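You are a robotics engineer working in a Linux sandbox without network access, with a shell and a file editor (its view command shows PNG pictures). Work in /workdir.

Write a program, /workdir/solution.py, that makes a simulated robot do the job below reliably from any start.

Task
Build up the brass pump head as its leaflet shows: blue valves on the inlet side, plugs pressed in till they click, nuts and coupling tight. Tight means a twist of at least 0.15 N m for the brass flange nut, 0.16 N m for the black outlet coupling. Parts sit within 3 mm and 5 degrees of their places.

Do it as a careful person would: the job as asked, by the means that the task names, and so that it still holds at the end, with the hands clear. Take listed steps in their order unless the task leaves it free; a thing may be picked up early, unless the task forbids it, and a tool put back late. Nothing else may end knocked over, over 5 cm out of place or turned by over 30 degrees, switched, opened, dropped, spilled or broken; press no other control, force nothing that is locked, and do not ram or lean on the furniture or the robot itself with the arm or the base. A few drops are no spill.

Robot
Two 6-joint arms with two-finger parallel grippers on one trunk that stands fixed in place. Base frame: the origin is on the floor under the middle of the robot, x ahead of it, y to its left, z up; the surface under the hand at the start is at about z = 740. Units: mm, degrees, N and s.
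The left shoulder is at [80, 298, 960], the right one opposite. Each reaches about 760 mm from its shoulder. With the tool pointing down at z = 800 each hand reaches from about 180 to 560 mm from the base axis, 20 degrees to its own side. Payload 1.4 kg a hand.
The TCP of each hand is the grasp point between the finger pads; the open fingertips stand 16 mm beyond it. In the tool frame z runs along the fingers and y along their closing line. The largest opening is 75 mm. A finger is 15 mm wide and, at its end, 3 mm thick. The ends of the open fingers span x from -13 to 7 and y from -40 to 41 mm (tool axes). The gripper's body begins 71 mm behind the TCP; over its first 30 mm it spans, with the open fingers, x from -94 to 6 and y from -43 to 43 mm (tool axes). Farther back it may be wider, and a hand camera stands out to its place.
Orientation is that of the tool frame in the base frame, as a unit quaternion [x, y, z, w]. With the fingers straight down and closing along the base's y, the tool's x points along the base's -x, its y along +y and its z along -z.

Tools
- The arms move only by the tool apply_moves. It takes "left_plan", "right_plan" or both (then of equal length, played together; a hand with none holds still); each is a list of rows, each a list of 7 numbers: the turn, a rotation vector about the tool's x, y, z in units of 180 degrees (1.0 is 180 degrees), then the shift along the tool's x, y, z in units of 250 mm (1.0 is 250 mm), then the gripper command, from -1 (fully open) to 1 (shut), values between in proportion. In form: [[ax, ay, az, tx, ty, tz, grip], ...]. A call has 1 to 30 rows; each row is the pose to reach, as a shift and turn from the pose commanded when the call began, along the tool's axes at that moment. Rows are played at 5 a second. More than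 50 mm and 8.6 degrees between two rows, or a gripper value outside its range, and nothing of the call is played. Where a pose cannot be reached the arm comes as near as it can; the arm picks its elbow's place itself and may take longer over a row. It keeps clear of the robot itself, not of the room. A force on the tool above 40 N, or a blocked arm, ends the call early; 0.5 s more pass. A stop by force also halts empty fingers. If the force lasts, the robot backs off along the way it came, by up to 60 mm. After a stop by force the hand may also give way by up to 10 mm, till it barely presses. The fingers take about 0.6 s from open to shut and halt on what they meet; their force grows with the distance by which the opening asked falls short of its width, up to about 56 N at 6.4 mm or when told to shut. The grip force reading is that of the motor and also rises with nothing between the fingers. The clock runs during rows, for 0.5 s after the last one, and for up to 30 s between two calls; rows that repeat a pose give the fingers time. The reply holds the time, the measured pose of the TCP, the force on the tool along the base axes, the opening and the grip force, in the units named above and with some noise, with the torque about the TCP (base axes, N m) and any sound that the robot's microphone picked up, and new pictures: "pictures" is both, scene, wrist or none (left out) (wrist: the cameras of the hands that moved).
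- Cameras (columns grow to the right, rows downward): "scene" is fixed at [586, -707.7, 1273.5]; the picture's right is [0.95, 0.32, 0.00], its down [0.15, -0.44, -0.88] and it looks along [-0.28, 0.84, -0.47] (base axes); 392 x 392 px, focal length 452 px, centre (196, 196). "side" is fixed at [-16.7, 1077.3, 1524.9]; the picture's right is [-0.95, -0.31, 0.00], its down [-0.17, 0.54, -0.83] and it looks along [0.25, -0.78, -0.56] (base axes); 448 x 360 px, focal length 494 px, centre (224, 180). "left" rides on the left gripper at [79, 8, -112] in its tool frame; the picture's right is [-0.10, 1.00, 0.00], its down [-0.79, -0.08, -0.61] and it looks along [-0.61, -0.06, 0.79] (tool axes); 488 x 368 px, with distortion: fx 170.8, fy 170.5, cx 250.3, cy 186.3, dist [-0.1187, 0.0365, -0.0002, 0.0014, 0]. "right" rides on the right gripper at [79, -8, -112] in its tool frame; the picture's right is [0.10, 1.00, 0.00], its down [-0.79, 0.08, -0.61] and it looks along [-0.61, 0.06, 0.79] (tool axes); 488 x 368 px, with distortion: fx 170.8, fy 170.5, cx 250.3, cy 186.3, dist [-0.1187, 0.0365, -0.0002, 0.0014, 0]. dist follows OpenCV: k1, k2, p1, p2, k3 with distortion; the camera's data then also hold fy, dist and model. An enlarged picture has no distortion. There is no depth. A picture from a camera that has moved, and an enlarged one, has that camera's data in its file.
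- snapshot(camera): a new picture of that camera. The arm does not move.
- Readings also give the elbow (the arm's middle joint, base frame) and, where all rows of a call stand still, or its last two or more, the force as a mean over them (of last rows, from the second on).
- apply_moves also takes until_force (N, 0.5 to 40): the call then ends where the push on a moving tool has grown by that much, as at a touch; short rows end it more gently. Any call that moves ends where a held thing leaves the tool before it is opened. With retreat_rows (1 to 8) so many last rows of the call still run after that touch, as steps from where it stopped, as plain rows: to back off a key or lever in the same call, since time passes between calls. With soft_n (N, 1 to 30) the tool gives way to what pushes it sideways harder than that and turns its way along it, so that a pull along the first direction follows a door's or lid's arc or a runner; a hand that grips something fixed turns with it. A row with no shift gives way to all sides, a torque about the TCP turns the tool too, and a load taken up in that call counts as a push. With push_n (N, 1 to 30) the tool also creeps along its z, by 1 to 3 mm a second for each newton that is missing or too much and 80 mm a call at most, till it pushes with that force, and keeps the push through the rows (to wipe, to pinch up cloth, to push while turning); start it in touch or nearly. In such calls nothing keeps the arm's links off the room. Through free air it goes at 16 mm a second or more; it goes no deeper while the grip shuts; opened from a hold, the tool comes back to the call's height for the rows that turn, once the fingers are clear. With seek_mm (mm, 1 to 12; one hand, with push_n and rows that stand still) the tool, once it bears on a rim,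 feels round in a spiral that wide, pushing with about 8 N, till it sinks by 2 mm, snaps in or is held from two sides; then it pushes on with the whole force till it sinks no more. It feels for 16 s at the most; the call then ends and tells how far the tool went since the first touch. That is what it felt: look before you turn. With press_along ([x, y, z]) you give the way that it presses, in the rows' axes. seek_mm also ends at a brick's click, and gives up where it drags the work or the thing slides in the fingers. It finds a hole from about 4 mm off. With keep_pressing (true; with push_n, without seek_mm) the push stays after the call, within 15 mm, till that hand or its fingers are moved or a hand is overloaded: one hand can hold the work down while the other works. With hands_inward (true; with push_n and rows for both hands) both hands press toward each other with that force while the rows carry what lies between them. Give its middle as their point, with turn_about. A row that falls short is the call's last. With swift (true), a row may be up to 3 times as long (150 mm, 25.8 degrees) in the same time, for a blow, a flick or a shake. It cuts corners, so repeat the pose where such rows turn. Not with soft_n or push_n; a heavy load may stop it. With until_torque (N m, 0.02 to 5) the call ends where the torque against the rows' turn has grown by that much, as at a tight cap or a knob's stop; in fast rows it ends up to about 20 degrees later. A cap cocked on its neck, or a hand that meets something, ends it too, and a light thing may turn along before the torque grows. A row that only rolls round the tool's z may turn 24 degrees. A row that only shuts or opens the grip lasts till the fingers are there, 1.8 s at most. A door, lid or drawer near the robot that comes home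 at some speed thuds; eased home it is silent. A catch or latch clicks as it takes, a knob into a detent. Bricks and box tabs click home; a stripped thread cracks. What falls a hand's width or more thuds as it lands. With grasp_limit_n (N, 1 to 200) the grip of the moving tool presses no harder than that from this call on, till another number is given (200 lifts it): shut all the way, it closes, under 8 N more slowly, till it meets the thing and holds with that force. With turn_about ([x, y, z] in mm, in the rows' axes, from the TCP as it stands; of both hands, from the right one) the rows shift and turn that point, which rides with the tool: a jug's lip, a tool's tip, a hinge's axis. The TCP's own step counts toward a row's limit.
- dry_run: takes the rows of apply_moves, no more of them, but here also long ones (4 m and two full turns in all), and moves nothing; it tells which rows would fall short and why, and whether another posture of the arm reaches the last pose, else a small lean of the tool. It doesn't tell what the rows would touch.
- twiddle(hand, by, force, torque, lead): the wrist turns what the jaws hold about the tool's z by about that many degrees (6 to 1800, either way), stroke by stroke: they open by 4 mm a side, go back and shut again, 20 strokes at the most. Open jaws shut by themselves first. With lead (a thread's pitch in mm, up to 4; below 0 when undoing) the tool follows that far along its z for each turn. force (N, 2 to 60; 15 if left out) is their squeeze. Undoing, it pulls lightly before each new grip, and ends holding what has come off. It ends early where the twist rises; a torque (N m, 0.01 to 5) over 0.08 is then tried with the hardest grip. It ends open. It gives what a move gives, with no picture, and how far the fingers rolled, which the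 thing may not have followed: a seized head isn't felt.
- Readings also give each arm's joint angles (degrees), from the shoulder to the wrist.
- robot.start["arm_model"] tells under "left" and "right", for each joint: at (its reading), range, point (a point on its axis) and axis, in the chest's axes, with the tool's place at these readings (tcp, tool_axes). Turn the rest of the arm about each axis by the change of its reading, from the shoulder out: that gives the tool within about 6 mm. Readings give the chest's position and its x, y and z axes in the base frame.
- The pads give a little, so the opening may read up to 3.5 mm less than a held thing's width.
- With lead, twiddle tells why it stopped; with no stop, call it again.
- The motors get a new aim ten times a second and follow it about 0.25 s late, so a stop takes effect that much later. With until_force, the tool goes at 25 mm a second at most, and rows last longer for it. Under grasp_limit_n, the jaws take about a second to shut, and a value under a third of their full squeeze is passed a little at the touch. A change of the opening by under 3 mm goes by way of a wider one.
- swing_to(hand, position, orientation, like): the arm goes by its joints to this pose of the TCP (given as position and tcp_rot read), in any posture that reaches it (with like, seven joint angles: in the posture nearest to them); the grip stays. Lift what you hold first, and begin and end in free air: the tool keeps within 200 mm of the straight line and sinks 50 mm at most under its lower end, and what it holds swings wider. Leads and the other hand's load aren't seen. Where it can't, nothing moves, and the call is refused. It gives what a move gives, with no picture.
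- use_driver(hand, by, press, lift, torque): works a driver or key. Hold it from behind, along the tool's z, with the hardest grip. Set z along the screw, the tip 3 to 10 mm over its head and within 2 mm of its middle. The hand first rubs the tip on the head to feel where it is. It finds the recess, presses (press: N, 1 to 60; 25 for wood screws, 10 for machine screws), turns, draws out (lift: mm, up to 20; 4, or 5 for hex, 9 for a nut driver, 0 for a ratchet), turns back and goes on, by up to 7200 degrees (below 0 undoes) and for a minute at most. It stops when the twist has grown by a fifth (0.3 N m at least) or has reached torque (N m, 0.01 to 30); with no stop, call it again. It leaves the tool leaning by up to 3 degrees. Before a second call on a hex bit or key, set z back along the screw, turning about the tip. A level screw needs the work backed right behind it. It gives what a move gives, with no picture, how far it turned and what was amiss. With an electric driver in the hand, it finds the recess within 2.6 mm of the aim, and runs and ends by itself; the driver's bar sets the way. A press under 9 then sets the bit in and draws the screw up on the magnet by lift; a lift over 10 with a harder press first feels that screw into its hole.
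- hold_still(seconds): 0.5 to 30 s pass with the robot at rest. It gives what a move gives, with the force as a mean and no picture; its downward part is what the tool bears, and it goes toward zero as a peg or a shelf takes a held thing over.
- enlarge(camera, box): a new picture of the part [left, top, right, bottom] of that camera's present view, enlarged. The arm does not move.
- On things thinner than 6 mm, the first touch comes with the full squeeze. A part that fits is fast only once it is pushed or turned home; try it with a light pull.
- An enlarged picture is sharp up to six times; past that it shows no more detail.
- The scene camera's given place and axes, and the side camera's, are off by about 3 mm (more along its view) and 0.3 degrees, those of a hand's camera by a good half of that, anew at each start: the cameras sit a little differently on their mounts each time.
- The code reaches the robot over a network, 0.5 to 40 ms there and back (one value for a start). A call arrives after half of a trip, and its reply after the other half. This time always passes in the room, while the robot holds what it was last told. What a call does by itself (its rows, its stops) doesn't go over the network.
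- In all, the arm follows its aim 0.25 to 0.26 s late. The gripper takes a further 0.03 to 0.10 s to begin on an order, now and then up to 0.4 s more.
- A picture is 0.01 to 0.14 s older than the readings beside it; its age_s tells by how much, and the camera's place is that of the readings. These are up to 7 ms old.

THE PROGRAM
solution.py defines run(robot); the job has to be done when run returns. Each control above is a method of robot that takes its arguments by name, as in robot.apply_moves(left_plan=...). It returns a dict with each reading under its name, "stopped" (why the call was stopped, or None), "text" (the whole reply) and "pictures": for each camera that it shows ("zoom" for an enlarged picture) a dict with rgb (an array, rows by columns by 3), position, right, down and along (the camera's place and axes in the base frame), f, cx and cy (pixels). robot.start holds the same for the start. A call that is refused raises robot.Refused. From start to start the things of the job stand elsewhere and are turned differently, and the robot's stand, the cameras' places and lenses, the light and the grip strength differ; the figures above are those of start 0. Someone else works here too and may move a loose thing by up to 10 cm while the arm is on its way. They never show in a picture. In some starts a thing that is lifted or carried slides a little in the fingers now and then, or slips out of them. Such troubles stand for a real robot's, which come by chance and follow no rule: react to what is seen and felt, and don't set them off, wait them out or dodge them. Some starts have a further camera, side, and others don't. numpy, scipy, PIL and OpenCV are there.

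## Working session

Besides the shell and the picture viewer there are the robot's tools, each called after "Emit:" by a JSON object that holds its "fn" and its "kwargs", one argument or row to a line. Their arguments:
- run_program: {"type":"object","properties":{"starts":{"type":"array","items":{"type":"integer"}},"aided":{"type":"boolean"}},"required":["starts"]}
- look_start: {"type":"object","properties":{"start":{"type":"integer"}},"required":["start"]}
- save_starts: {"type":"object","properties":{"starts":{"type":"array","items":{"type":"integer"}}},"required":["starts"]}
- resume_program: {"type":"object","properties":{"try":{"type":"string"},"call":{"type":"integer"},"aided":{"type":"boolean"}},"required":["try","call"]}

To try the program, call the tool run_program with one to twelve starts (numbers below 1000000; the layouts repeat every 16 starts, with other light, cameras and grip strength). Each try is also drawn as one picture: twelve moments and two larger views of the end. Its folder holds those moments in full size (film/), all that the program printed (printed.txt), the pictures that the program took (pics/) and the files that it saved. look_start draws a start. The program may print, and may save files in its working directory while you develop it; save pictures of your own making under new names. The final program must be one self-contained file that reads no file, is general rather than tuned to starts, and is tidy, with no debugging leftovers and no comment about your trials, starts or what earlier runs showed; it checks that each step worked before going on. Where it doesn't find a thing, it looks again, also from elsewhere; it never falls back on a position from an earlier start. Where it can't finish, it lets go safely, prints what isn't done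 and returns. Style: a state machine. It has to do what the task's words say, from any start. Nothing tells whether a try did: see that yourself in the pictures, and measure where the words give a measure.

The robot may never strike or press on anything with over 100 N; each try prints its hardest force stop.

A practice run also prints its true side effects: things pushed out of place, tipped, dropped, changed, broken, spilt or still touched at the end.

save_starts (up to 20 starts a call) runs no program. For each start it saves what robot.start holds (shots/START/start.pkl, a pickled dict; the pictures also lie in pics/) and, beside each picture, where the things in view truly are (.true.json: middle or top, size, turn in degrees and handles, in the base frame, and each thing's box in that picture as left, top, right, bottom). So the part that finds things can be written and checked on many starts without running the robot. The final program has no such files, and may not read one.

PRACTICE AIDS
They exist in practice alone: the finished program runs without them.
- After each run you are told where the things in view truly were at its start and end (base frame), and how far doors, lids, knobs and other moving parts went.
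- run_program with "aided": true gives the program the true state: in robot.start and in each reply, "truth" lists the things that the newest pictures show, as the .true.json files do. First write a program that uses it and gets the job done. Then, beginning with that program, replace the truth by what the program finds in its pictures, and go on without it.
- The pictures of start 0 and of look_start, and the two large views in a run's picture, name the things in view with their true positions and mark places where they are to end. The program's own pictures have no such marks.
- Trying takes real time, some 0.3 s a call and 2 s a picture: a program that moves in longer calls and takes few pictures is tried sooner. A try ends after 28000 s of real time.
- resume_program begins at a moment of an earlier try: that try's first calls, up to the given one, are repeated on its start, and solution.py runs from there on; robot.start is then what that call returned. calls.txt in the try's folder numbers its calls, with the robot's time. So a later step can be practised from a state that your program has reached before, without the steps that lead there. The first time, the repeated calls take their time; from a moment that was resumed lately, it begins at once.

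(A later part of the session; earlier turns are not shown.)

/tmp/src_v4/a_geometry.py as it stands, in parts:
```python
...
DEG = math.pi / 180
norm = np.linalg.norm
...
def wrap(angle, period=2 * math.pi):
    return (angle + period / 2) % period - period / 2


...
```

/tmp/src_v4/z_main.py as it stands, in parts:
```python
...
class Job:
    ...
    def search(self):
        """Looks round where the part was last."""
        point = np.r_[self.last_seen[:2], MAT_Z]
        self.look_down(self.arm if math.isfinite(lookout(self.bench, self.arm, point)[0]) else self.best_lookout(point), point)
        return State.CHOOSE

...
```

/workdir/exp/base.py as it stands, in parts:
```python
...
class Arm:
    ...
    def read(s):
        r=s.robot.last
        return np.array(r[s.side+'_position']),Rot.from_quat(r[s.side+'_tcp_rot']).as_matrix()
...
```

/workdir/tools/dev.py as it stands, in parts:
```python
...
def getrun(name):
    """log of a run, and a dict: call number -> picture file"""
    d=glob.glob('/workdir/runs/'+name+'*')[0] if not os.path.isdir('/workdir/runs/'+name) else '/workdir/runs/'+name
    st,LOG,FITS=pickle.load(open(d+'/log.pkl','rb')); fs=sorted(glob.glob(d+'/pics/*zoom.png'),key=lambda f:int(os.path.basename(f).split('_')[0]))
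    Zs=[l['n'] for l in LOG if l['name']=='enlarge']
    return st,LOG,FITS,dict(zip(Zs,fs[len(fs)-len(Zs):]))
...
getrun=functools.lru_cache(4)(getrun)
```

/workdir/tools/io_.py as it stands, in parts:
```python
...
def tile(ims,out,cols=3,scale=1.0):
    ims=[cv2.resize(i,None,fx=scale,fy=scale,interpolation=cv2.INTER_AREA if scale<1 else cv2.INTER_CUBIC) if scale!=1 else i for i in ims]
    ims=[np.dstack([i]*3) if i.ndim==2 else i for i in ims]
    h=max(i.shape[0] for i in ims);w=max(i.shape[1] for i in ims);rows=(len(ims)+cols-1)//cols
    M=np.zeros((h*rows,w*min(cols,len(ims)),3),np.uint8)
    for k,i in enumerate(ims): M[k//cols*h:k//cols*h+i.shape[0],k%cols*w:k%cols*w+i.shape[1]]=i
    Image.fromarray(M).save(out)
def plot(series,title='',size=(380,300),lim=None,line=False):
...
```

```bash
cd /workdir && cat > /tmp/b6.py <<'E'
from dev import *
ims=[]
for grp in (['018_start48','018_start49','018_start51','018_start55','018_start63'],['019_start64','019_start65','019_start72'],['019_start74','019_start76','019_start78','019_start79']):
  S=[];S2=[]
  for r in grp:
    st,LOG,FITS,F=getrun(r); N=open(f'runs/{r}/notes.txt').read().split('\n')
    marks=[(int(l.split()[0][1:]),l.split('CHOOSE')[1]) for l in N if 'CHOOSE' in l]+[(len(LOG),'end')]
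    for (a,name),(b,_) in zip(marks,marks[1:]):
        if not('nut' in name): continue
        tot=0; out=[]; last={}
        for L in LOG[a:b]:
            if L['name'] not in('apply_moves','swing_to'): continue
            s='left' if 'left_plan' in L['kw'] or L['kw'].get('hand')=='left' else 'right'; rep=L['rep']
            R=Rotation.from_quat(rep[s+'_tcp_rot']).as_matrix(); h=math.atan2(-R[0,1],R[1,1])
            shut=L['name']=='apply_moves' and L['kw'][s+'_plan'][0][6]==1
            if shut and 'grasp_limit_n' not in L['kw'] and ('until_torque' in L['kw'] or out and len(L['kw'][s+'_plan'])==3):
                tot+=-wrap(h-last[s])/DEG; out.append((tot,rep[s+'_ft_torque'][2],rep[s+'_width']))
            if rep.get('heard') and out: print(r,name,round(tot),rep['heard'])
            last[s]=h
        if out: S.append(np.array(out)[:,:2]); S2.append(np.array(out)[:,[0,2]]); break
  ims.append(plot(S,' '.join(g[-2:] for g in grp),(750,260),((1800,0),(2500,.6)),True)); ims.append(plot(S2,'width',(750,260),((1800,17),(2500,24)),True))
tile(ims,'view/b6.png',2)
E
./py /tmp/b6.py
```

```text
019_start64  nut (-27.0, -76.0) 2315 pop
019_start64  nut (-27.0, -76.0) 2315 snap
019_start64  nut (-27.0, -76.0) 2424 pop
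019_start64  nut (-27.0, -76.0) 2449 snap
019_start65  nut (-27.0, -76.0) 2335 pop
019_start65  nut (-27.0, -76.0) 2336 snap
019_start65  nut (-27.0, -76.0) 2339 pop
019_start65  nut (-27.0, -76.0) 2339 snap
019_start65  nut (-27.0, -76.0) 2403 pop
019_start65  nut (-27.0, -76.0) 2419 snap
019_start74  nut (-27.0, -76.0) 2274 pop
019_start74  nut (-27.0, -76.0) 2274 snap
019_start74  nut (-27.0, -76.0) 2329 pop
019_start74  nut (-27.0, -76.0) 2329 snap
019_start76  nut (-27.0, -76.0) 2394 pop
019_start76  nut (-27.0, -76.0) 2394 snap
019_start78  nut (-27.0, -76.0) 2341 pop
019_start78  nut (-27.0, -76.0) 2341 snap
```

View /workdir/view/b6.png

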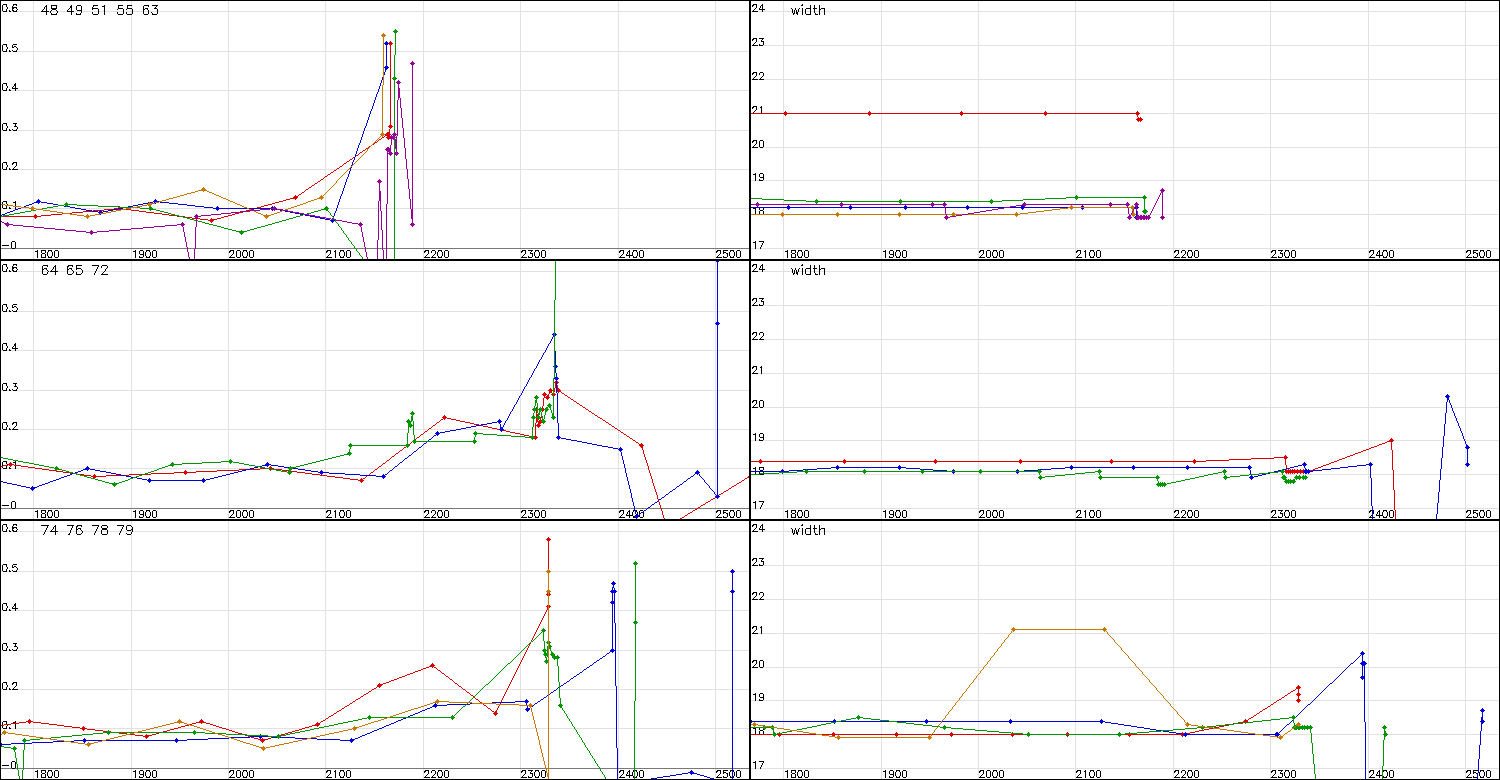

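```bash
cd /workdir && cat > /tmp/b7.py <<'E'
import re,glob,numpy as np,sys
np.set_printoptions(precision=1,suppress=True)
for f in sorted(glob.glob(f'runs/{sys.argv[1]}*/notes.txt')):
    cur=None;out=[]
    for l in open(f):
        if 'CHOOSE' in l: name=l.split('CHOOSE')[1].strip()
        if '  strokes' in l: cur=dict(n=name,p=l.split('strokes')[1].strip(),s=[],e=[]); out.append(cur)
        m=re.search(r'  start \[(.*)\] (\S+)',l)
        if m: cur['s'].append([*map(float,m[1].split()),float(m[2])])
        m=re.search(r'  stroke \d+ \S+ \S+ \[(.*?)\] (\S+)',l)
        if m: cur['e'].append([*map(float,m[1].split()),float(m[2])])
    for c in out:
        if len(c['e'])>6:
            s,e=np.array(c['s']),np.array(c['e']); print(f[14:16],c['n'],c['p'],len(s),'first',s[0,:3],'start',s[1:,:3].mean(0),s[1:,:3].std(0),'wide',(s[:,3]>22).sum()*('nut' in c['n']),'end',e[:,:3].mean(0))
E
python3 /tmp/b7.py 019
```

```text
64 nut (-27.0, -76.0) right [10. 128.72 -51.28] 3.77 14 first [-0.1  0.   0.2] start [-0.3 -0.9  0.4] [1.  1.3 0.3] wide 3 end [-0.1  2.1 -0.3]
64 nut (-27.0, 76.0) left [0. 68.77 -111.23] 3.61 45 first [ 1.4 -0.   0.3] start [-2.2  0.3 -0.8] [1.  1.1 0.8] wide 3 end [-0.5  0.8 -1.1]
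64 nut (27.0, -76.0) right [10. 124.44 -55.56] 4.02 14 first [-0.2 -2.7 -0.4] start [-0.5 -0.6  0.6] [0.4 0.4 0.3] wide 0 end [-0.8  1.6 -0.1]
65 nut (-27.0, -76.0) right [20. 91.45 -28.55] 4.89 21 first [ 1.3  0.  -2.2] start [0.9 1.6 1.3] [0.3 0.4 0.6] wide 4 end [ 3.8 -0.2  0.7]
65 nut (-27.0, 76.0) left [20. 65.31 -114.69] 4.25 14 first [-0.7  1.1 -4. ] start [ 0.7 -0.4  0.7] [0.3 0.5 1.5] wide 3 end [-0.  -1.4 -1.1]
65 nut (27.0, -76.0) right [40. 88.45 -31.55] 5.49 20 first [ 1.5  0.4 -2. ] start [1.6 0.6 0.8] [0.6 0.6 0.7] wide 5 end [ 2.  -0.7 -0. ]
72 nut (-27.0, -76.0) left [40. 2.56 -57.44] 7.13 39 first [-0.8 -1.4  0. ] start [ 0.6 -0.7  1.2] [0.6 0.6 0.5] wide 1 end [-1.5 -1.5  0.5]
72 nut (-27.0, 76.0) left [10. 58.39 -121.61] 3.88 13 first [-0.1  0.4  0.6] start [-0.5 -0.3 -2.1] [0.8 0.4 0.7] wide 3 end [-0.   0.5 -2.3]
72 nut (27.0, -76.0) left [40. 7.39 -52.61] 7.46 39 first [-0.3 -0.4  0.2] start [1.1 0.  1.8] [0.6 0.7 0.5] wide 6 end [ 0.  -2.2  0.7]
73 nut (-27.0, -76.0) right [0. 113.23 -66.77] 3.72 15 first [ 1.7  0.2 -0.5] start [ 1.  -0.7 -1.7] [0.7 1.1 0.7] wide 4 end [-0.5  0.4 -2.4]
73 nut (-27.0, 76.0) left [0. 63. -117.] 3.59 32 first [-0.8 -0.7  0.1] start [-0.7 -0.8 -0.9] [0.4 0.8 0.5] wide 6 end [ 0.   0.5 -1.5]
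74 nut (-27.0, -76.0) right [20. 92.12 -27.88] 4.89 20 first [-0.1  0.7  0.6] start [0.4 0.9 1.3] [0.2 0.3 0.7] wide 2 end [ 2.2 -1.2  0.9]
74 nut (-27.0, 76.0) left [10. 71.31 -108.69] 3.91 7 first [-1.  -2.5 -0.1] start [ 0.5 -1.8  0. ] [0.6 0.5 1.4] wide 1 end [-1.   0.5 -0.6]
76 nut (-27.0, -76.0) left [10. 51.84 -128.16] 3.79 14 first [-0.7 -2.1 -0. ] start [ 0.4 -1.3 -0.2] [0.7 0.6 1.8] wide 0 end [-0.9 -0.  -0.8]
76 nut (-27.0, 76.0) left [0. 65.51 -114.49] 3.57 19 first [ 0.1 -1.5 -0.8] start [ 0.2 -1.6 -0.4] [0.7 0.9 0.5] wide 0 end [ 0.2  0.7 -1.4]
76 nut (27.0, -76.0) right [20. 129.7 -50.3] 4.25 14 first [-1.2  0.4  0.8] start [-0.1 -0.2  1.8] [0.5 0.6 1.1] wide 1 end [1.4 0.3 0.9]
78 nut (-27.0, -76.0) right [0. 123.58 -56.42] 3.67 15 first [ 1.4 -0.3 -1.9] start [ 0.5 -0.  -2.3] [0.6 0.6 0.4] wide 2 end [-0.7 -0.7 -3.4]
78 nut (-27.0, 76.0) left [0. 63.79 -116.21] 3.59 10 first [ 1.  -0.2  1.3] start [-0.3 -1.  -0.9] [0.6 0.6 0.6] wide 2 end [ 0.3  0.3 -1.2]
78 nut (27.0, -76.0) right [10. 119.31 -60.69] 3.88 14 first [-0.2 -1.5  0.7] start [ 1.2 -1.6 -2.8] [0.8 0.6 0.3] wide 2 end [-1.3  0.6 -3.5]
78 nut (27.0, 76.0) left [0. 72.61 -107.39] 3.73 14 first [ 2.  -0.3 -0.3] start [-0.3 -1.2 -2. ] [0.6 0.6 0.6] wide 0 end [-0.6 -0.3 -2.2]
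78 coupling (0.0, -128.0) right [0. 110.34 -69.66] 3.21 11 first [ 1.3 -1.2  0.1] start [ 1.5 -0.7 -1.9] [0.2 0.2 0.3] wide 0 end [-1.  -0.1 -2.8]
79 nut (-27.0, -76.0) right [0. 103.76 -76.24] 3.56 14 first [ 1.  -0.4  0.7] start [ 0.5  0.7 -0.7] [0.3 0.3 0.4] wide 4 end [-0.3 -1.2 -1.1]
79 nut (-27.0, 76.0) right [0. 119.3 -60.7] 3.73 12 first [ 0.4  1.4 -0.7] start [ 0.6  0.2 -0.9] [0.5 0.6 0.5] wide 1 end [-0.8  0.2 -1.4]
79 nut (27.0, -76.0) right [0. 101.15 -78.85] 3.62 17 first [ 0.4 -0.5 -0.7] start [ 0.6 -0.2 -1.5] [0.3 0.7 0.4] wide 0 end [-0.3  0.3 -2.2]
79 nut (27.0, 76.0) right [10. 129.94 -50.06] 3.96 17 first [-0.2  1.1  0.1] start [ 0.2  0.3 -1.3] [0.4 0.5 0.8] wide 3 end [-1.2 -0.1 -1.6]
79 coupling (0.0, -128.0) right [0. 94.17 -85.83] 3.15 38 first [ 0.1  1.4 -0.3] start [ 0.2 -0.5 -0.6] [0.4 0.9 0.6] wide 0 end [ 0.3 -0.3 -0.7]
```

```bash
cd /workdir && cat > /tmp/b8.py <<'E'
from dev import *
for r in ['019_start65','019_start79']:
    st,LOG,FITS,F=getrun(r); t=0; out=[]
    for i,L in enumerate(LOG):
        if L['name']=='apply_moves' and L['kw'].get('grasp_limit_n')==30:
            s='left' if 'left_plan' in L['kw'] else 'right'; row=np.array(L['kw'][s+'_plan'][0])
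            out.append(f"{L['n']}: sh {norm(row[3:6])*250:.1f} rot {norm(row[:3])*180:.1f} dt {L['rep']['t']-t:.1f} w {L['rep'][s+'_width']} f {L['rep'][s+'_finger_force']} next {LOG[i+1]['rep'].get(s+'_width')}")
        t=L['rep'].get('t',t)
    print('\n'.join(out[:24]))
E
./py /tmp/b8.py
```

```text
480: sh 7.0 rot 0.7 dt 0.8 w 19.0 f 0.0 next 18.2
486: sh 5.6 rot 1.2 dt 1.6 w 18.2 f 26.4 next 18.2
492: sh 5.5 rot 1.3 dt 0.8 w 19.5 f 0.1 next 18.1
498: sh 6.5 rot 1.3 dt 1.4 w 18.2 f 22.6 next 18.1
504: sh 6.3 rot 1.3 dt 1.2 w 18.3 f 23.3 next 18.2
511: sh 6.3 rot 1.3 dt 1.9 w 18.1 f 27.7 next 18.1
517: sh 5.9 rot 1.3 dt 1.3 w 18.2 f 27.0 next 18.2
523: sh 6.7 rot 1.3 dt 0.8 w 19.3 f 0.3 next 18.2
529: sh 6.4 rot 1.3 dt 1.2 w 18.3 f 27.7 next 18.2
535: sh 6.3 rot 1.4 dt 1.3 w 18.2 f 26.8 next 18.1
542: sh 6.6 rot 1.2 dt 1.8 w 18.2 f 27.5 next 18.1
548: sh 6.1 rot 1.3 dt 0.8 w 19.7 f 0.4 next 18.2
554: sh 6.5 rot 1.4 dt 1.2 w 18.3 f 27.4 next 18.2
559: sh 6.7 rot 1.4 dt 0.8 w 24.2 f 0.0 next 18.1
565: sh 5.9 rot 1.2 dt 0.7 w 24.4 f 0.1 next 18.1
572: sh 6.5 rot 1.2 dt 2.0 w 18.2 f 27.3 next 18.2
578: sh 6.4 rot 1.4 dt 1.3 w 18.2 f 26.2 next 18.1
583: sh 6.1 rot 1.4 dt 1.4 w 18.2 f 26.7 next 18.2
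589: sh 6.0 rot 1.2 dt 1.4 w 18.2 f 27.6 next 18.2
598: sh 6.6 rot 1.3 dt 0.7 w 23.9 f 0.0 next 18.3
609: sh 5.9 rot 1.3 dt 1.3 w 24.4 f 0.1 next 18.3
619: sh 9.8 rot 1.0 dt 1.5 w 20.4 f 26.1 next 20.3
679: sh 4.8 rot 0.6 dt 0.8 w 23.9 f 0.0 next 18.3
685: sh 4.4 rot 1.2 dt 0.7 w 24.5 f 0.0 next 18.1
578: sh 7.1 rot 1.2 dt 1.2 w 18.3 f 26.4 next 18.3
584: sh 2.1 rot 1.4 dt 0.7 w 24.6 f 0.0 next 17.9
590: sh 2.8 rot 1.4 dt 1.4 w 18.3 f 26.1 next 17.9
596: sh 2.8 rot 1.4 dt 0.8 w 24.2 f 0.0 next 17.9
602: sh 2.5 rot 1.2 dt 1.2 w 18.3 f 22.1 next 17.9
609: sh 2.6 rot 1.3 dt 1.7 w 18.3 f 25.9 next 17.9
615: sh 2.7 rot 1.4 dt 1.3 w 18.3 f 24.8 next 17.9
621: sh 2.7 rot 1.4 dt 0.8 w 19.9 f 3.6 next 18.3
627: sh 1.7 rot 1.5 dt 1.4 w 18.3 f 25.4 next 17.9
633: sh 2.7 rot 1.3 dt 0.8 w 24.2 f 0.0 next 18.3
640: sh 2.9 rot 1.1 dt 1.7 w 18.3 f 20.5 next 17.9
646: sh 2.9 rot 1.4 dt 1.3 w 21.1 f 26.5 next 21.1
652: sh 2.8 rot 1.3 dt 1.2 w 18.3 f 20.8 next 18.3
658: sh 2.2 rot 1.2 dt 0.7 w 24.2 f 0.1 next 18.3
692: sh 7.4 rot 1.0 dt 1.2 w 18.3 f 22.5 next 17.9
698: sh 3.3 rot 1.3 dt 1.3 w 18.7 f 26.7 next 18.3
703: sh 3.8 rot 1.6 dt 1.2 w 18.3 f 21.5 next 18.3
709: sh 4.2 rot 1.4 dt 1.2 w 18.3 f 26.3 next 18.3
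715: sh 4.7 rot 1.4 dt 1.0 w 19.5 f 0.1 next 18.3
722: sh 4.3 rot 1.3 dt 1.5 w 18.7 f 22.4 next 18.3
728: sh 4.7 rot 1.4 dt 1.3 w 18.7 f 26.6 next 18.3
746: sh 4.2 rot 1.3 dt 0.7 w 23.0 f 0.1 next 17.9
763: sh 5.2 rot 1.3 dt 1.3 w 21.4 f 25.5 next 19.9
771: sh 4.9 rot 1.1 dt 0.8 w 21.8 f 15.9 next 17.9
```

```bash
cd /workdir && cat > /tmp/b9.py <<'E'
import re,glob,sys
for f in sorted(sum((glob.glob(f'runs/{a}*/notes.txt') for a in sys.argv[1:]),[])):
    L=open(f).read().split('\n'); seq=[]; flag=False; name=''
    def flush():
        if flag and 'cover' not in name: print(f[5:16],name,' | '.join(seq)[:520])
    for l in L:
        if 'CHOOSE' in l: flush(); name=l.split('CHOOSE')[1].strip().split(' (')[0]+' '+l.split()[0][1:]; seq=[]; flag=False
        m=re.search(r'  held (\S+) \[(.*)\]',l)
        if m: h=float(m[1]); seq.append(m[1])
        m=re.search(r'  slid (\S+) \[(.*)\]',l)
        if m and float(m[1])>h+.06:
            v=[float(x) for x in m[2].split()]; seq[-1]+=f'->{m[1]} [{v[0]} {v[1]} {v[2]} r{v[4]}]'; flag|=max(abs(v[0]),abs(v[2]),abs(v[4])/2)>2.2
        m=re.search(r'  peck (\d+).* (\S+)$',l)
        if m: seq.append(f'p{m[1]}:{float(m[2]):.0f}')
    flush()
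E
python3 /tmp/b9.py 019
```

```text
019_start64 plug 278 0.47 | 0.51->0.60 [6.6 -1.3 10.0 r-26.5] | 0.59 | p0:12 | 0.68 | p1:13 | 0.67 | p2:13 | 0.66 | p3:13 | 0.64 | p4:12 | 0.64 | p5:12 | 0.61 | p6:16 | 0.60 | p7:10 | 0.55
019_start64 plug 348 0.48 | 0.50->0.58 [5.6 -5.0 9.4 r-20.5] | 0.59 | p0:17 | 0.67
019_start65 nut 1013 0.42->0.49 [-0.9 0.9 -3.2 r9.5] | 0.70->0.78 [2.9 0.2 1.5 r-8.8] | 0.81
019_start66 plug 243 0.46 | 0.53->0.65 [6.0 -5.8 7.1 r-19.0] | 0.54->0.63 [0.6 -0.0 5.3 r-0.8] | p0:18 | 0.60 | p1:19 | 0.60 | p2:17 | 0.54->0.62 [-0.6 0.0 -8.5 r-0.2] | p3:6 | 0.58 | p4:12 | 0.56 | p5:8 | 0.59 | p6:11 | 0.48->0.60 [-1.1 0.2 -10.9 r-0.0] | p7:-4
019_start72 nut 887 0.57->0.64 [-4.3 -0.3 1.2 r0.2]
019_start72 nut 909 0.43->0.54 [-0.3 -0.1 -2.8 r5.1] | 0.76 | 0.75 | p0:-4
019_start73 nut 1135 0.32->0.48 [-0.6 1.3 -2.5 r7.9]
019_start79 nut 834 0.29->0.37 [3.2 0.9 2.5 r-19.6] | 0.61 | 0.66 | p0:-4
```

```bash
cd /workdir && grep -h "  press" runs/019*/notes.txt | awk '{f=$4; h=$6; c[f" "h]++} END{for(k in c) print k, c[k]}' | sort -n; grep -h "MISHAP" runs/019*/notes.txt | sed 's/.*MISHAP//; s/row [0-9]*//; s/left\|right//g' | sort | uniq -c | sort -rn; sed -n '/CHOOSE plug/,$p' runs/019_start66/notes.txt | grep -v "trim\|held\|slid" | sed -n '40,130p' | cut -c1-150
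```

```text
4  74
7  74
10  13
10 snap 46
13  7
13 snap 6
16  7
19  7
22  4
25  4
     20  the  arm was stopped: stopped in  ( hand): the held thing  the tool; the commanded pose is now the measured one
     18  the head doesn't show behind the nut
     11  the plug doesn't lie as it did
     11  the nut doesn't go in
      9  the fingers didn't close on the nut
      7  the plug doesn't go in
      4  the blue valve doesn't lie as it did
      2  the fingers didn't close on the red valve
      2  the  arm didn't get there
      1  the plug isn't in its place
      1  the nut isn't in its place
      1  the fingers didn't close on the plug
      1  the fingers didn't close on the cover
[252 335s] CARRY
[258 347s]   peck 0 [4.14 -2.9 18.37] [-1.92 6.29] -0.00 18.37
[263 353s]   peck 1 [4.2 -2.55 18.96] [-2.46 3.71] -0.00 18.96
[264 353s]   sight 0.73 511 [1.1 0.4 1.01]
[265 355s]    >> apply_moves left hand out of reach, approached as far as the arm can: row 2 (row 2: joint 4 at its end (1 is at the shoulder); short 
[268 358s]    >> apply_moves left hand out of reach, approached as far as the arm can: row 1 (row 1: joint 4 at its end (1 is at the shoulder); short 
[271 362s]   peck 2 [4.25 1.35 16.79] [-3.08 3.27] -0.00 16.79
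[275 368s]   peck 3 [7.11 3.98 5.8] [-3.69 3.] -0.00 5.80
[282 378s]   peck 4 [-2.4 -0.24 11.78] [-0.66 6.1] -0.00 11.78
[284 380s]   peck 5 [-0.66 1.07 8.36] [-1.46 5.81] -0.00 8.36
[291 391s]   peck 6 [2.45 0.17 11.31] [-2.43 6.27] -0.00 11.31
[299 402s]   peck 7 [-2.19 5.12 -4.14] [-1.52 4.4] -0.00 -4.14
[300 404s]   press 4 51.00 
[301 405s]   press 7 49.69 
[302 406s]   press 10 48.78 
[303 407s]   press 13 48.16 
[304 408s]   press 16 46.84 
[305 409s]   press 19 42.83 
[308 412s]   seated 0.27 70 [-0.49 0.03 -2.32]
[310 414s]   seated 0.28 64 [-0.41 0.28 -3.83]
[312 415s]   seated 0.31 84 [-0.79 0.35 -3.63]
[312 415s] MISHAP the plug isn't in its place
[312 415s] RECOVER
[312 415s] SEARCH
[315 419s] CHOOSE plug (-27.0, 43.0)
[315 419s]   plan left 5.99 [-54. 33. 118. 35. 10. -53.] lean 12
[315 419s] APPROACH
[319 423s]   identify plug 0.47 [173.8 36.9 759.] tilt 74 heading 11
[320 423s]   identify plug 0.61 [175.2 37.1 749.8] tilt 0 heading 0
[320 423s]   plan left 5.73 [-54. 33. 118. 35. 10. -53.] lean 12
[320 423s] GRASP
[322 430s]   down [1.97 -1.12 0.85]
[323 432s]   width 25.80
[325 433s] CARRY
[330 443s]   peck 0 [-0.51 -0.57 19.52] [-0.45 0.35] 0.00 19.52
[334 448s]   peck 1 [0.96 -0.57 19.35] [-0.76 0.19] 0.00 19.35
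[338 453s]   peck 2 [4.25 -0.02 19.28] [-1.68 -0.17] 0.00 19.28
[342 458s]   peck 3 [5.06 0.16 19.31] [-1.53 -0.22] 0.00 19.31
[346 463s]   peck 4 [3.75 0.65 18.91] [-1.02 -0.32] 0.00 18.91
[350 468s]   peck 5 [3.96 3.03 18.53] [-1.29 -1.13] 0.00 18.53
[354 472s]   peck 6 [5.46 7.17 18.68] [-1.53 -1.85] 0.00 18.68
[357 475s]   peck 7 [5.37 7.76 18.82] [-1.66 -1.92] 0.00 18.82
[360 478s]   peck 8 [5.43 7.78 18.8] [-1.65 -1.99] 0.00 18.80
[363 482s]   peck 9 [5.4 7.6 18.9] [-1.74 -1.78] 0.00 18.90
[366 485s]   peck 10 [5.34 7.67 18.8] [-1.75 -1.77] 0.00 18.80
[369 489s]   peck 11 [5.4 7.64 18.91] [-1.78 -1.97] 0.00 18.91
[369 489s] MISHAP the plug doesn't go in
[369 489s] RECOVER
[370 491s] SET_DOWN
[370 491s]   spot [342.9 177.58 769.71] 2.04 lean 10.74 tilt 0.76
[373 498s]   set [-2.2 0.17 -1.07]
[375 501s] SEARCH
[379 503s]   identify plug 0.84 [339.1 178.8 749.8] tilt 0 heading 0
[379 503s] CHOOSE plug (-27.0, 43.0)
[379 503s]   plan left 4.87 [-23. 33. 115. 31. -0. -7.] lean 0
[379 503s] APPROACH
[383 508s]   identify plug 0.82 [339.2 178.9 749.8] tilt 0 heading 0
[383 508s]   plan left 4.55 [-23. 32. 115. 31. -0. -7.] lean 0
[383 508s] GRASP
[384 512s]   down [0.38 -1.86 1.13]
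[385 513s]   width 26.80
[387 515s] CARRY
[392 523s]   peck 0 [-0.31 -0.34 19.31] [-0.38 -0.12] -0.00 19.31
[396 528s]   peck 1 [0.2 0.86 19.04] [-0.36 -0.09] -0.00 19.04
[400 533s]   peck 2 [-0.51 4.16 18.94] [-0.47 -0.89] -0.00 18.94
[404 538s]   peck 3 [-1.23 7.48 19.06] [-0.51 -1.6] -0.00 19.06
[408 544s]   peck 4 [1.74 1.1 19.24] [-1.27 0.1] -0.00 19.24
[412 548s]   peck 5 [2.74 -0.39 19.38] [-1.29 -0.12] -0.00 19.38
[416 553s]   peck 6 [3.48 2.57 19.24] [-1.76 -0.89] -0.00 19.24
[420 558s]   peck 7 [3.66 8.79 19.09] [-1.87 -2.07] -0.00 19.09
[423 561s]   peck 8 [3.68 9.85 18.95] [-1.78 -2.38] -0.00 18.95
[426 564s]   peck 9 [3.73 10.05 18.95] [-1.7 -2.56] -0.00 18.95
[429 568s]   peck 10 [3.75 10.31 19.07] [-1.58 -2.59] -0.00 19.07
[432 571s]   peck 11 [3.5 10.01 18.98] [-1.64 -2.6] -0.00 18.98
[432 571s] MISHAP the plug doesn't go in
[432 571s] RECOVER
[433 573s] SET_DOWN
[433 573s]   spot [340.4 155.11 768.84] 1.93 lean 1.14 tilt 0.98
[436 580s]   set [-2.33 -0.61 -0.82]
[438 583s] SEARCH
[442 585s]   identify plug 0.84 [337.8 153.2 749.8] tilt 0 heading 0
[442 585s] CHOOSE plug (-27.0, 43.0)
[442 585s]   plan left 4.87 [-27. 34. 112. 33. -0. -11.] lean 0
[442 585s] APPROACH
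[446 590s]   identify plug 0.82 [337.6 153.3 749.8] tilt 0 heading 0
[446 590s]   plan left 4.54 [-27. 34. 112. 33. -0. -11.] lean 0
[446 590s] GRASP
[447 595s]   down [-0.64 -2.06 0.97]
[448 596s]   width 26.00
[450 598s] CARRY
[455 606s]   peck 0 [1.48 1.45 19.14] [-0.58 -0.33] -0.00 19.14
```

```bash
cd /workdir && for f in runs/01[2-9]*/printed.txt; do grep -H "left the tool\|didn't close\|doesn't lie" $f | grep -v "^[^:]*:SCREW\|^[^:]*:TIGHTEN" | sed 's#runs/##; s#/printed.txt##; s/the commanded.*//; s/the .* arm was stopped: //' | uniq -c; done; grep -n "doesn't lie" -B8 runs/019_start66/notes.txt | cut -c1-150 | sed -n '1,40p'
```

```text
      1 014_start19:APPROACH: the blue valve doesn't lie as it did
      1 014_start27:APPROACH: the red valve doesn't lie as it did
      1 015_start18:APPROACH: the blue valve doesn't lie as it did
      1 015_start18:GRASP: the fingers didn't close on the plug
      1 015_start18:APPROACH: the plug doesn't lie as it did
      1 015_start19:APPROACH: the cover doesn't lie as it did
      1 015_start23:GRASP: stopped in row 6 (right hand): the held thing left the tool; 
     10 017_start32:APPROACH: the coupling doesn't lie as it did
      1 017_start33:ALIGN: stopped in row 1 (left hand): the held thing left the tool; 
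      1 017_start42:ALIGN: stopped in row 6 (left hand): the held thing left the tool; 
      1 018_start51:CARRY: stopped in row 1 (right hand): the held thing left the tool; 
      1 018_start55:CARRY: stopped in row 2 (right hand): the held thing left the tool; 
     10 018_start63:APPROACH: the coupling doesn't lie as it did
      1 019_start65:APPROACH: the plug doesn't lie as it did
      1 019_start66:APPROACH: the blue valve doesn't lie as it did
     10 019_start66:APPROACH: the plug doesn't lie as it did
      1 019_start71:APPROACH: the blue valve doesn't lie as it did
      2 019_start71:GRASP: the fingers didn't close on the red valve
      1 019_start72:APPROACH: the blue valve doesn't lie as it did
      2 019_start73:GRASP: the fingers didn't close on the nut
      1 019_start76:APPROACH: the blue valve doesn't lie as it did
      1 019_start76:GRASP: the fingers didn't close on the plug
      1 019_start78:GRASP: the fingers didn't close on the cover
42-[95 115s]   trim [-0.43 0.14 -0.] [0.15 0.62 0.33 -0.94 0.55 0.35]
43-[96 117s]   peck 0 [-0.35 -0.68 -8.83] [0.19 -1.2] -0.00 -8.83
44-[97 118s]   in -3.33
45-[100 121s]   seated 0.82 45 [0. 0.36 -0.24]
46-[100 121s] CHOOSE blue valve (-27.0, 43.0)
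47-[100 121s]   plan left 5.24 [2. 9. 149. 20. -1. -28.] lean 0
48-[100 121s] APPROACH
49-[104 126s]   identify blue valve 0.85 [241.3 357.3 754.6] tilt 0 heading 0
50:[105 126s] MISHAP the blue valve doesn't lie as it did
--
912-[856 1135s]    >> apply_moves heard: snap
913-[856 1135s]   press 10 45.53 snap
914-[860 1139s]   seated 0.72 120 [0.01 0.13 0.39]
915-[860 1139s] CHOOSE plug (27.0, 43.0)
916-[860 1139s]   plan left 41.99 [26. 17. 142. 20. -1. 26.] lean 0
917-[860 1139s] APPROACH
918-[864 1145s]   identify red valve 0.54 [277.1 381.7 754.6] tilt 94 heading 88
919-[865 1145s]   identify blue valve 0.53 [320.5 410.1 752.4] tilt 86 heading -93
920:[866 1145s] MISHAP the plug doesn't lie as it did
--
922-[867 1152s] SEARCH
923-[871 1154s]   identify red valve 0.57 [279.5 384.6 752.1] tilt 87 heading -91
924-[873 1154s]   identify blue valve 0.54 [321.4 408.7 751.6] tilt 90 heading -89
925-[874 1154s]   identify plug 0.59 [238.1 407. 752.1] tilt 79 heading 0
926-[875 1154s] CHOOSE plug (27.0, 43.0)
927-[875 1154s]   plan left 43.85 [25. 18. 140. 21. -1. 26.] lean 0
928-[875 1154s] APPROACH
929-[879 1166s]   identify blue valve 0.56 [320.7 409. 752.7] tilt 86 heading -93
930:[881 1166s] MISHAP the plug doesn't lie as it did
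931-[881 1166s] RECOVER
932-[882 1172s] SEARCH
933-[887 1174s]   identify blue valve 0.55 [320.4 408.8 753.] tilt 90 heading -89
934-[888 1174s]   identify plug 0.60 [237.8 407.7 752.4] tilt 79 heading 0
935-[889 1174s] CHOOSE plug (27.0, 43.0)
936-[889 1174s]   plan left 43.84 [25. 18. 140. 21. -1. 26.] lean 0
937-[889 1174s] APPROACH
938-[893 1184s]   identify blue valve 0.54 [321.3 408.7 752.5] tilt 86 heading -94
939:[894 1184s] MISHAP the plug doesn't lie as it did
940-[894 1184s] RECOVER
941-[895 1188s] SEARCH
```

```bash
cd /workdir && for r in 017_start33 017_start42 018_start51 018_start55 015_start23; do echo == $r; grep -v trim runs/$r/notes.txt | grep -m1 "MISHAP.*left the tool" -B9 -A8 | cut -c1-140; done; echo; grep -v trim runs/019_start73/notes.txt | grep -n "MISHAP\|CHOOSE nut\|spot\|identify nut\|plan " | sed -n '/CHOOSE nut/,$p' | cut -c1-150
```

```text
== 017_start33
[75 81s]   plan left 11.18 [-26. 41. 113. 3. 48. 40.] lean 52
[75 81s] GRASP
[77 90s]   down [0.58 0.56 -0.01]
[79 92s]   width 30.20
[81 93s]   held 0.42 [-1.4 -0. 1. -0.9 0.6 0.7] slid 0.43 [-1.5 0.1 1. -0.9 1.3 0.8]
[81 93s] CARRY
[83 96s]   held 0.29 [-0. 0.5 0.4 -0.1 0.6 0.3] slid 0.31 [1.4 0. 12.6 2.7 -10. 10.]
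[83 96s]   sight 0.68 594 [-1.09 0.06 -2.26]
[84 97s]    >> apply_moves stopped in row 1 (left hand): the held thing left the tool; the commanded pose is now the measured one
[85 97s] MISHAP the left arm was stopped: stopped in row 1 (left hand): the held thing left the tool; the commanded pose is now the measured
[85 97s] RECOVER
[89 101s]   seated 0.29 211 [0.17 0.16 25.81]
[91 103s]   seated 0.27 215 [0.06 0.05 33.07]
[93 106s] MISHAP the cover isn't in its place
[93 106s] RECOVER
[93 106s] SEARCH
[97 109s]   identify cover 0.68 [408.7 21.6 753.5] tilt 1 heading 7
[97 109s] CHOOSE cover (-27.0, 0)
== 017_start42
[114 132s]   plan left 5.69 [-51. 29. 120. 11. 12. 30.] lean 20
[114 132s] GRASP
[116 140s]   down [-1.21 -1.23 0.46]
[118 142s]   width 29.50
[120 144s]   held 0.58 [-0. 0.1 -3.3 -1.9 -0.4 -0.3] slid 0.60 [0. -0.3 -5.4 -1.1 -2.1 -0.3]
[120 144s] CARRY
[122 147s]   held 0.55 [0.7 1.1 1. 0.8 0. -0.1] slid 0.58 [1.2 1.8 2.1 1.1 -4.8 -0.2]
[122 147s]   sight 0.74 488 [-0.79 -1.18 -0.11]
[123 149s]    >> apply_moves stopped in row 6 (left hand): the held thing left the tool; the commanded pose is now the measured one
[124 150s] MISHAP the left arm was stopped: stopped in row 6 (left hand): the held thing left the tool; the commanded pose is now the measur
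[124 150s] RECOVER
[128 153s]   sight 0.54 1036 [0.54 0.75 -0.23]
[128 153s]   seated 0.75 209 [0.46 -0.7 -0.79]
[128 153s] CHOOSE cover (27.0, 0)
[128 153s] SURVEY
[132 156s]   identify cover 0.64 [415. 37.2 750.2] tilt 19 heading 0
[147 169s]   identify plug 0.53 [337.4 455.3 753.4] tilt 94 heading -179
[168 192s]   parts [3, 3, 6, 1, 4, 1, 1] [503.31 35.23 740.]
== 018_start51
[67 71s]   identify cover 0.84 [297.6 -67. 755.6] tilt 0 heading -1
[67 71s]   plan right 4.59 [51. 35. 112. 34. 1. -38.] lean 0
[67 71s] GRASP
[70 79s]   down [1.3 0.42 1.34]
[71 80s]   width 29.70
[73 82s]   held 0.22 [-0.1 -0.1 -0.2 -0. -0. 0.]
[73 82s]     slid 0.58 [1.9 3. -18.1 -2.2 12.7 -5.]
[73 82s] CARRY
[74 83s]    >> apply_moves stopped in row 1 (right hand): the held thing left the tool; the commanded pose is now the measured one
[75 84s] MISHAP the right arm was stopped: stopped in row 1 (right hand): the held thing left the tool; the commanded pose is now the measur
[75 84s] RECOVER
[76 86s] SEARCH
[80 88s]   identify cover 0.83 [300.3 -66.7 755.6] tilt 1 heading 175
[80 88s] CHOOSE cover (-27.0, 0)
[80 88s]   plan right 4.57 [50. 36. 111. 34. 1. -34.] lean 0
[80 88s] APPROACH
[84 91s]   identify cover 0.51 [151.8 63.5 756.4] tilt 2 heading 0
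[85 91s]   identify cover 0.81 [300. -67. 755.4] tilt 0 heading 175
== 018_start55
[298 470s]   identify coupling 0.59 [365.4 -202.1 765.2] tilt 0 heading 0
[298 470s]   plan right 4.79 [17. 23. 131. 7. -4. -17.] lean 20
[298 470s] GRASP
[299 475s]   down [1.8 -0.41 1.1]
[300 476s]   width 35.00
[302 478s]   held 0.18 [-0.4 0.5 -0.3 -0. 0.2 -0.]
[302 478s]     slid 0.20 [1.1 1.8 -2.2 0.1 0.8 -0.]
[302 478s] CARRY
[303 479s]    >> apply_moves stopped in row 2 (right hand): the held thing left the tool; the commanded pose is now the measured one
[304 480s] MISHAP the right arm was stopped: stopped in row 2 (right hand): the held thing left the tool; the commanded pose is now the meas
[304 480s] RECOVER
[305 481s] SEARCH
[309 483s]   identify cover 0.52 [267.3 -271.1 743.6] tilt 1 heading 0
[310 483s]   identify coupling 0.70 [356.7 -177.7 764.9] tilt 0 heading 0
[310 483s] CHOOSE coupling (0.0, -128.0)
[310 483s]   plan right 5.27 [22. 23. 131. 7. 3. 3.] lean 20
[310 483s] APPROACH
[314 489s]   identify coupling 0.59 [357.5 -178. 765.1] tilt 0 heading 0
== 015_start23
[212 342s] CHOOSE nut (-27.0, -76.0)
[212 342s]   plan right 5.40 [4. 52. 83. 17. 8. 11.] lean 30
[212 342s] APPROACH
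[215 346s]   identify plug 0.45 [565.3 -362.3 753.8] tilt 89 heading 140
[216 346s]   identify nut 0.81 [589.5 -283.8 746.9] tilt 0 heading -13
[216 346s]   plan right 4.82 [4. 53. 82. 17. 8. 10.] lean 30
[216 346s] GRASP
[217 351s]   down [1.67 1.28 3.44]
[220 355s]    >> apply_moves stopped in row 6 (right hand): the held thing left the tool; the commanded pose is now the measured one
[221 356s] MISHAP the right arm was stopped: stopped in row 6 (right hand): the held thing left the tool; the commanded pose is now the meas
[221 356s] RECOVER
[224 359s] CHOOSE jetter (0.0, -128.0)
[224 359s]   plan right 5.45 [-2. 20. 134. 12. 14. 37.] lean 20
[224 359s] APPROACH
[227 362s]   identify jetter 0.80 [362.1 -328.7 753.] tilt 0 heading 0
[227 362s]   plan right 5.02 [-2. 20. 134. 12. 14. 37.] lean 20
[227 362s] GRASP
[228 366s]   down [-0.28 1.06 -0.64]

273:[385 534s] CHOOSE nut (-27.0, -76.0)
274:[385 534s]   plan right 4.75 [24. 26. 130. 26. -0. -2.] lean 0
276:[389 540s]   identify nut 0.76 [281.2 -207.3 746.9] tilt 0 heading -38
277:[389 540s]   plan right 4.29 [24. 26. 130. 26. -0. -1.] lean 0
335:[505 793s] CHOOSE nut (-27.0, 76.0)
336:[505 793s]   plan right 5.25 [10. 36. 114. 1. 7. 9.] lean 30
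338:[509 798s]   identify nut 0.82 [483.6 -248.3 746.9] tilt 0 heading -5
339:[509 798s]   plan right 4.81 [10. 36. 115. 1. 7. 10.] lean 30
354:[531 832s] MISHAP the head doesn't show behind the nut
357:[532 834s]   spot [382.06 -258.83 761.5] 2.21 lean 30.36 tilt 0.00
360:[543 847s]   identify nut 0.72 [405.4 -253.9 747.] tilt 0 heading 1
361:[543 847s] CHOOSE nut (-27.0, 76.0)
362:[543 847s]   plan right 5.27 [10. 24. 136. -9. 4. 5.] lean 30
365:[548 855s]   identify nut 0.64 [406.2 -254.7 753.9] tilt 85 heading 5
366:[548 855s]   plan right 43.91 [8. 43. 97. 41. -0. 0.] lean 0
369:[552 864s] MISHAP the fingers didn't close on the nut
372:[558 868s]   identify nut 0.69 [393.4 -256.8 747.] tilt 0 heading -12
373:[558 868s] CHOOSE nut (-27.0, 76.0)
374:[558 868s]   plan right 5.30 [12. 23. 138. -7. 12. 19.] lean 30
376:[562 876s]   identify nut 0.56 [395.5 -259.1 751.4] tilt 93 heading 167
377:[563 876s]   identify nut 0.58 [395.2 -259.1 753.8] tilt 88 heading -10
378:[563 876s]   plan right 43.92 [6. 41. 102. 39. -0. 13.] lean 0
381:[566 886s] MISHAP the fingers didn't close on the nut
385:[573 890s]   identify nut 0.81 [352.6 -222.9 751.3] tilt 91 heading -20
386:[573 890s] CHOOSE nut (-27.0, 76.0)
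387:[573 890s]   plan right 5.34 [10. 50. 86. 18. 14. 23.] lean 30
389:[577 897s]   identify nut 0.82 [564.7 -240.9 746.9] tilt 0 heading -18
390:[577 897s]   plan right 4.89 [10. 50. 86. 18. 14. 22.] lean 30
434:[653 1008s] MISHAP the nut doesn't go in
437:[654 1010s]   spot [382.09 -282.82 762.11] 2.19 lean 29.91 tilt 0.16
440:[665 1024s]   identify nut 0.61 [400.2 -281.9 747.] tilt 0 heading 21
441:[665 1024s] CHOOSE nut (-27.0, 76.0)
442:[665 1024s]   plan right 5.35 [2. 23. 137. -8. -10. -20.] lean 30
444:[670 1031s]   identify nut 0.58 [399.6 -280.2 757.2] tilt 85 heading 28
445:[671 1031s]   identify nut 0.56 [401. -279.6 753.7] tilt 93 heading -158
446:[671 1031s]   plan right 9.82 [-3. 26. 156. -48. -19. -20.] lean 50
453:[677 1045s]   spot [387.69 -296.76 761.91] 5.34 lean 34.40 tilt 7.02
456:[688 1062s]   identify nut 0.61 [390.3 -282.7 752.6] tilt 90 heading -96
457:[688 1062s] CHOOSE nut (-27.0, 76.0)
458:[688 1062s]   plan right 6.27 [25. 30. 136. 33. 16. -42.] lean 24
460:[695 1070s]   identify nut 0.76 [230.9 -309.9 746.9] tilt 0 heading 2
461:[695 1070s]   plan right 5.87 [23. 30. 135. 34. 15. -39.] lean 24
494:[775 1192s] MISHAP the nut doesn't go in
497:[776 1193s]   spot [268.51 -131.24 760.72] 2.32 lean 21.68 tilt 0.20
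501:[786 1206s]   identify nut 0.80 [269.2 -137.7 746.9] tilt 0 heading -31
502:[786 1206s] CHOOSE nut (-27.0, 76.0)
503:[786 1206s]   plan left 4.89 [-59. 58. 69. 52. 3. -87.] lean 0
505:[792 1220s]   identify nut 0.72 [268.1 -137.8 746.9] tilt 0 heading -29
506:[792 1220s]   plan left 4.27 [-59. 57. 70. 51. 3. -89.] lean 0
737:[1135 1763s] CHOOSE nut (27.0, -76.0)
738:[1135 1763s]   plan right 9.75 [5. 66. 70. 78. -15. 18.] lean 36
740:[1141 1773s]   identify nut 0.76 [351.3 -223.4 751.5] tilt 92 heading -21
741:[1141 1773s]   plan right 10.40 [5. 66. 71. 78. -15. 18.] lean 36
748:[1145 1780s]   spot [290.65 -99.58 766.76] 41.89 lean 26.67 tilt 90.00
751:[1154 1795s]   identify nut 0.76 [285.6 -95.2 750.] tilt 81 heading 90
752:[1154 1795s] CHOOSE nut (27.0, -76.0)
753:[1154 1795s]   plan left 7.84 [-52. 37. 126. -28. 30. 27.] lean 50
755:[1160 1808s]   identify nut 0.77 [283.7 -97. 750.6] tilt 99 heading -94
756:[1160 1808s]   plan right 42.18 [48. 33. 116. 32. -0. -41.] lean 0
758:[1167 1824s]   identify nut 0.51 [285.6 -94.3 754.4] tilt 116 heading -89
759:[1167 1824s]   plan right 42.04 [44. 27. 124. 23. -8. -49.] lean 10
766:[1172 1834s]   spot [389.52 -234.29 761.57] 39.76 lean 15.43 tilt 90.00
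770:[1184 1847s]   identify nut 0.79 [376.5 -230.8 750.8] tilt 97 heading 177
771:[1184 1847s] CHOOSE nut (27.0, -76.0)
772:[1184 1847s]   plan right 41.84 [12. 38. 107. 36. -0. 12.] lean 0
774:[1188 1855s]   identify nut 0.59 [393.1 -284.5 757.8] tilt 101 heading -92
775:[1190 1855s]   identify nut 0.73 [376.7 -231.4 751.1] tilt 100 heading 177
776:[1190 1855s]   plan right 41.55 [12. 38. 107. 36. -0. 12.] lean 0
783:[1194 1866s]   spot [413.62 -234.86 763.24] 39.62 lean 9.43 tilt 90.00
786:[1206 1878s]   identify nut 0.77 [410.5 -232.6 753.2] tilt 100 heading -180
787:[1206 1878s] CHOOSE nut (27.0, -76.0)
788:[1206 1878s]   plan right 41.94 [12. 36. 110. 26. 2. 9.] lean 10
791:[1211 1886s]   identify nut 0.74 [410.3 -232.4 751.4] tilt 100 heading -180
792:[1211 1886s]   plan right 41.59 [12. 36. 110. 25. 2. 9.] lean 10
799:[1215 1894s]   spot [408.99 -234.68 763.17] 39.45 lean 0.23 tilt 90.00
803:[1227 1905s]   identify nut 0.77 [412. -232.8 750.2] tilt 67 heading -2
804:[1227 1905s] CHOOSE nut (27.0, -76.0)
805:[1227 1905s]   plan right 7.83 [10. 56. 76. 61. -2. 8.] lean 12
808:[1232 1912s]   identify nut 0.77 [408.5 -232.9 751.] tilt 101 heading 179
809:[1232 1912s]   plan right 41.83 [11. 43. 98. 40. -0. 9.] lean 0
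816:[1237 1924s]   spot [410.23 -234.68 761.72] 39.62 lean 10.18 tilt 90.00
820:[1249 1935s]   identify nut 0.77 [409.9 -233. 753.1] tilt 100 heading -179
821:[1249 1935s] CHOOSE nut (27.0, -76.0)
822:[1249 1935s]   plan right 41.96 [11. 43. 97. 41. -0. 8.] lean 0
824:[1254 1943s]   identify nut 0.69 [410.3 -232.9 751.2] tilt 99 heading -179
825:[1254 1943s]   plan right 41.74 [11. 44. 97. 41. -0. 8.] lean 0
832:[1258 1951s]   spot [412.81 -234.62 762.82] 39.59 lean 8.89 tilt 90.00
835:[1270 1962s]   identify nut 0.77 [409.2 -233.6 751.5] tilt 100 heading -178
836:[1270 1962s] CHOOSE nut (27.0, -76.0)
837:[1270 1962s]   plan right 41.96 [11. 43. 97. 41. -0. 7.] lean 0
839:[1275 1969s]   identify nut 0.74 [409.2 -233.7 751.3] tilt 100 heading -179
840:[1275 1969s]   plan right 41.55 [11. 43. 97. 41. -0. 7.] lean 0
847:[1279 1977s]   spot [412.5 -234.74 762.55] 39.59 lean 8.67 tilt 90.00
851:[1291 1988s]   identify nut 0.77 [409. -234.1 753.1] tilt 100 heading -179
852:[1291 1988s] CHOOSE nut (27.0, -76.0)
853:[1291 1988s]   plan right 41.96 [11. 43. 97. 41. -0. 7.] lean 0
856:[1296 1997s]   identify nut 0.74 [409.4 -234.4 751.3] tilt 100 heading -179
857:[1296 1997s]   plan right 41.57 [11. 43. 97. 41. -0. 7.] lean 0
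864:[1300 2005s]   spot [412.52 -234.83 762.78] 39.61 lean 9.44 tilt 90.00
867:[1312 2016s]   identify nut 0.78 [409.1 -233.1 752.9] tilt 100 heading -179
868:[1312 2016s] CHOOSE nut (27.0, -76.0)
869:[1312 2016s]   plan right 41.96 [11. 43. 97. 41. -0. 8.] lean 0
871:[1317 2024s]   identify nut 0.70 [409.5 -233.1 751.3] tilt 100 heading -179
872:[1317 2024s]   plan right 41.70 [11. 43. 97. 41. -0. 7.] lean 0
879:[1321 2033s]   spot [412.86 -234.93 763.15] 39.61 lean 8.86 tilt 90.00
883:[1333 2044s]   identify nut 0.73 [410.8 -231.6 752.5] tilt 101 heading 178
884:[1333 2044s] CHOOSE nut (27.0, -76.0)
885:[1333 2044s]   plan right 41.97 [11. 44. 97. 41. -0. 10.] lean 0
887:[1338 2051s]   identify nut 0.71 [410.4 -231.8 751.2] tilt 100 heading 179
888:[1338 2051s]   plan right 41.72 [11. 44. 97. 41. -0. 9.] lean 0
895:[1342 2059s]   spot [410.79 -234.71 761.25] 39.61 lean 9.57 tilt 90.00
899:[1354 2070s]   identify nut 0.77 [409.2 -232.9 753.4] tilt 101 heading 179
900:[1354 2070s] CHOOSE nut (27.0, -76.0)
```

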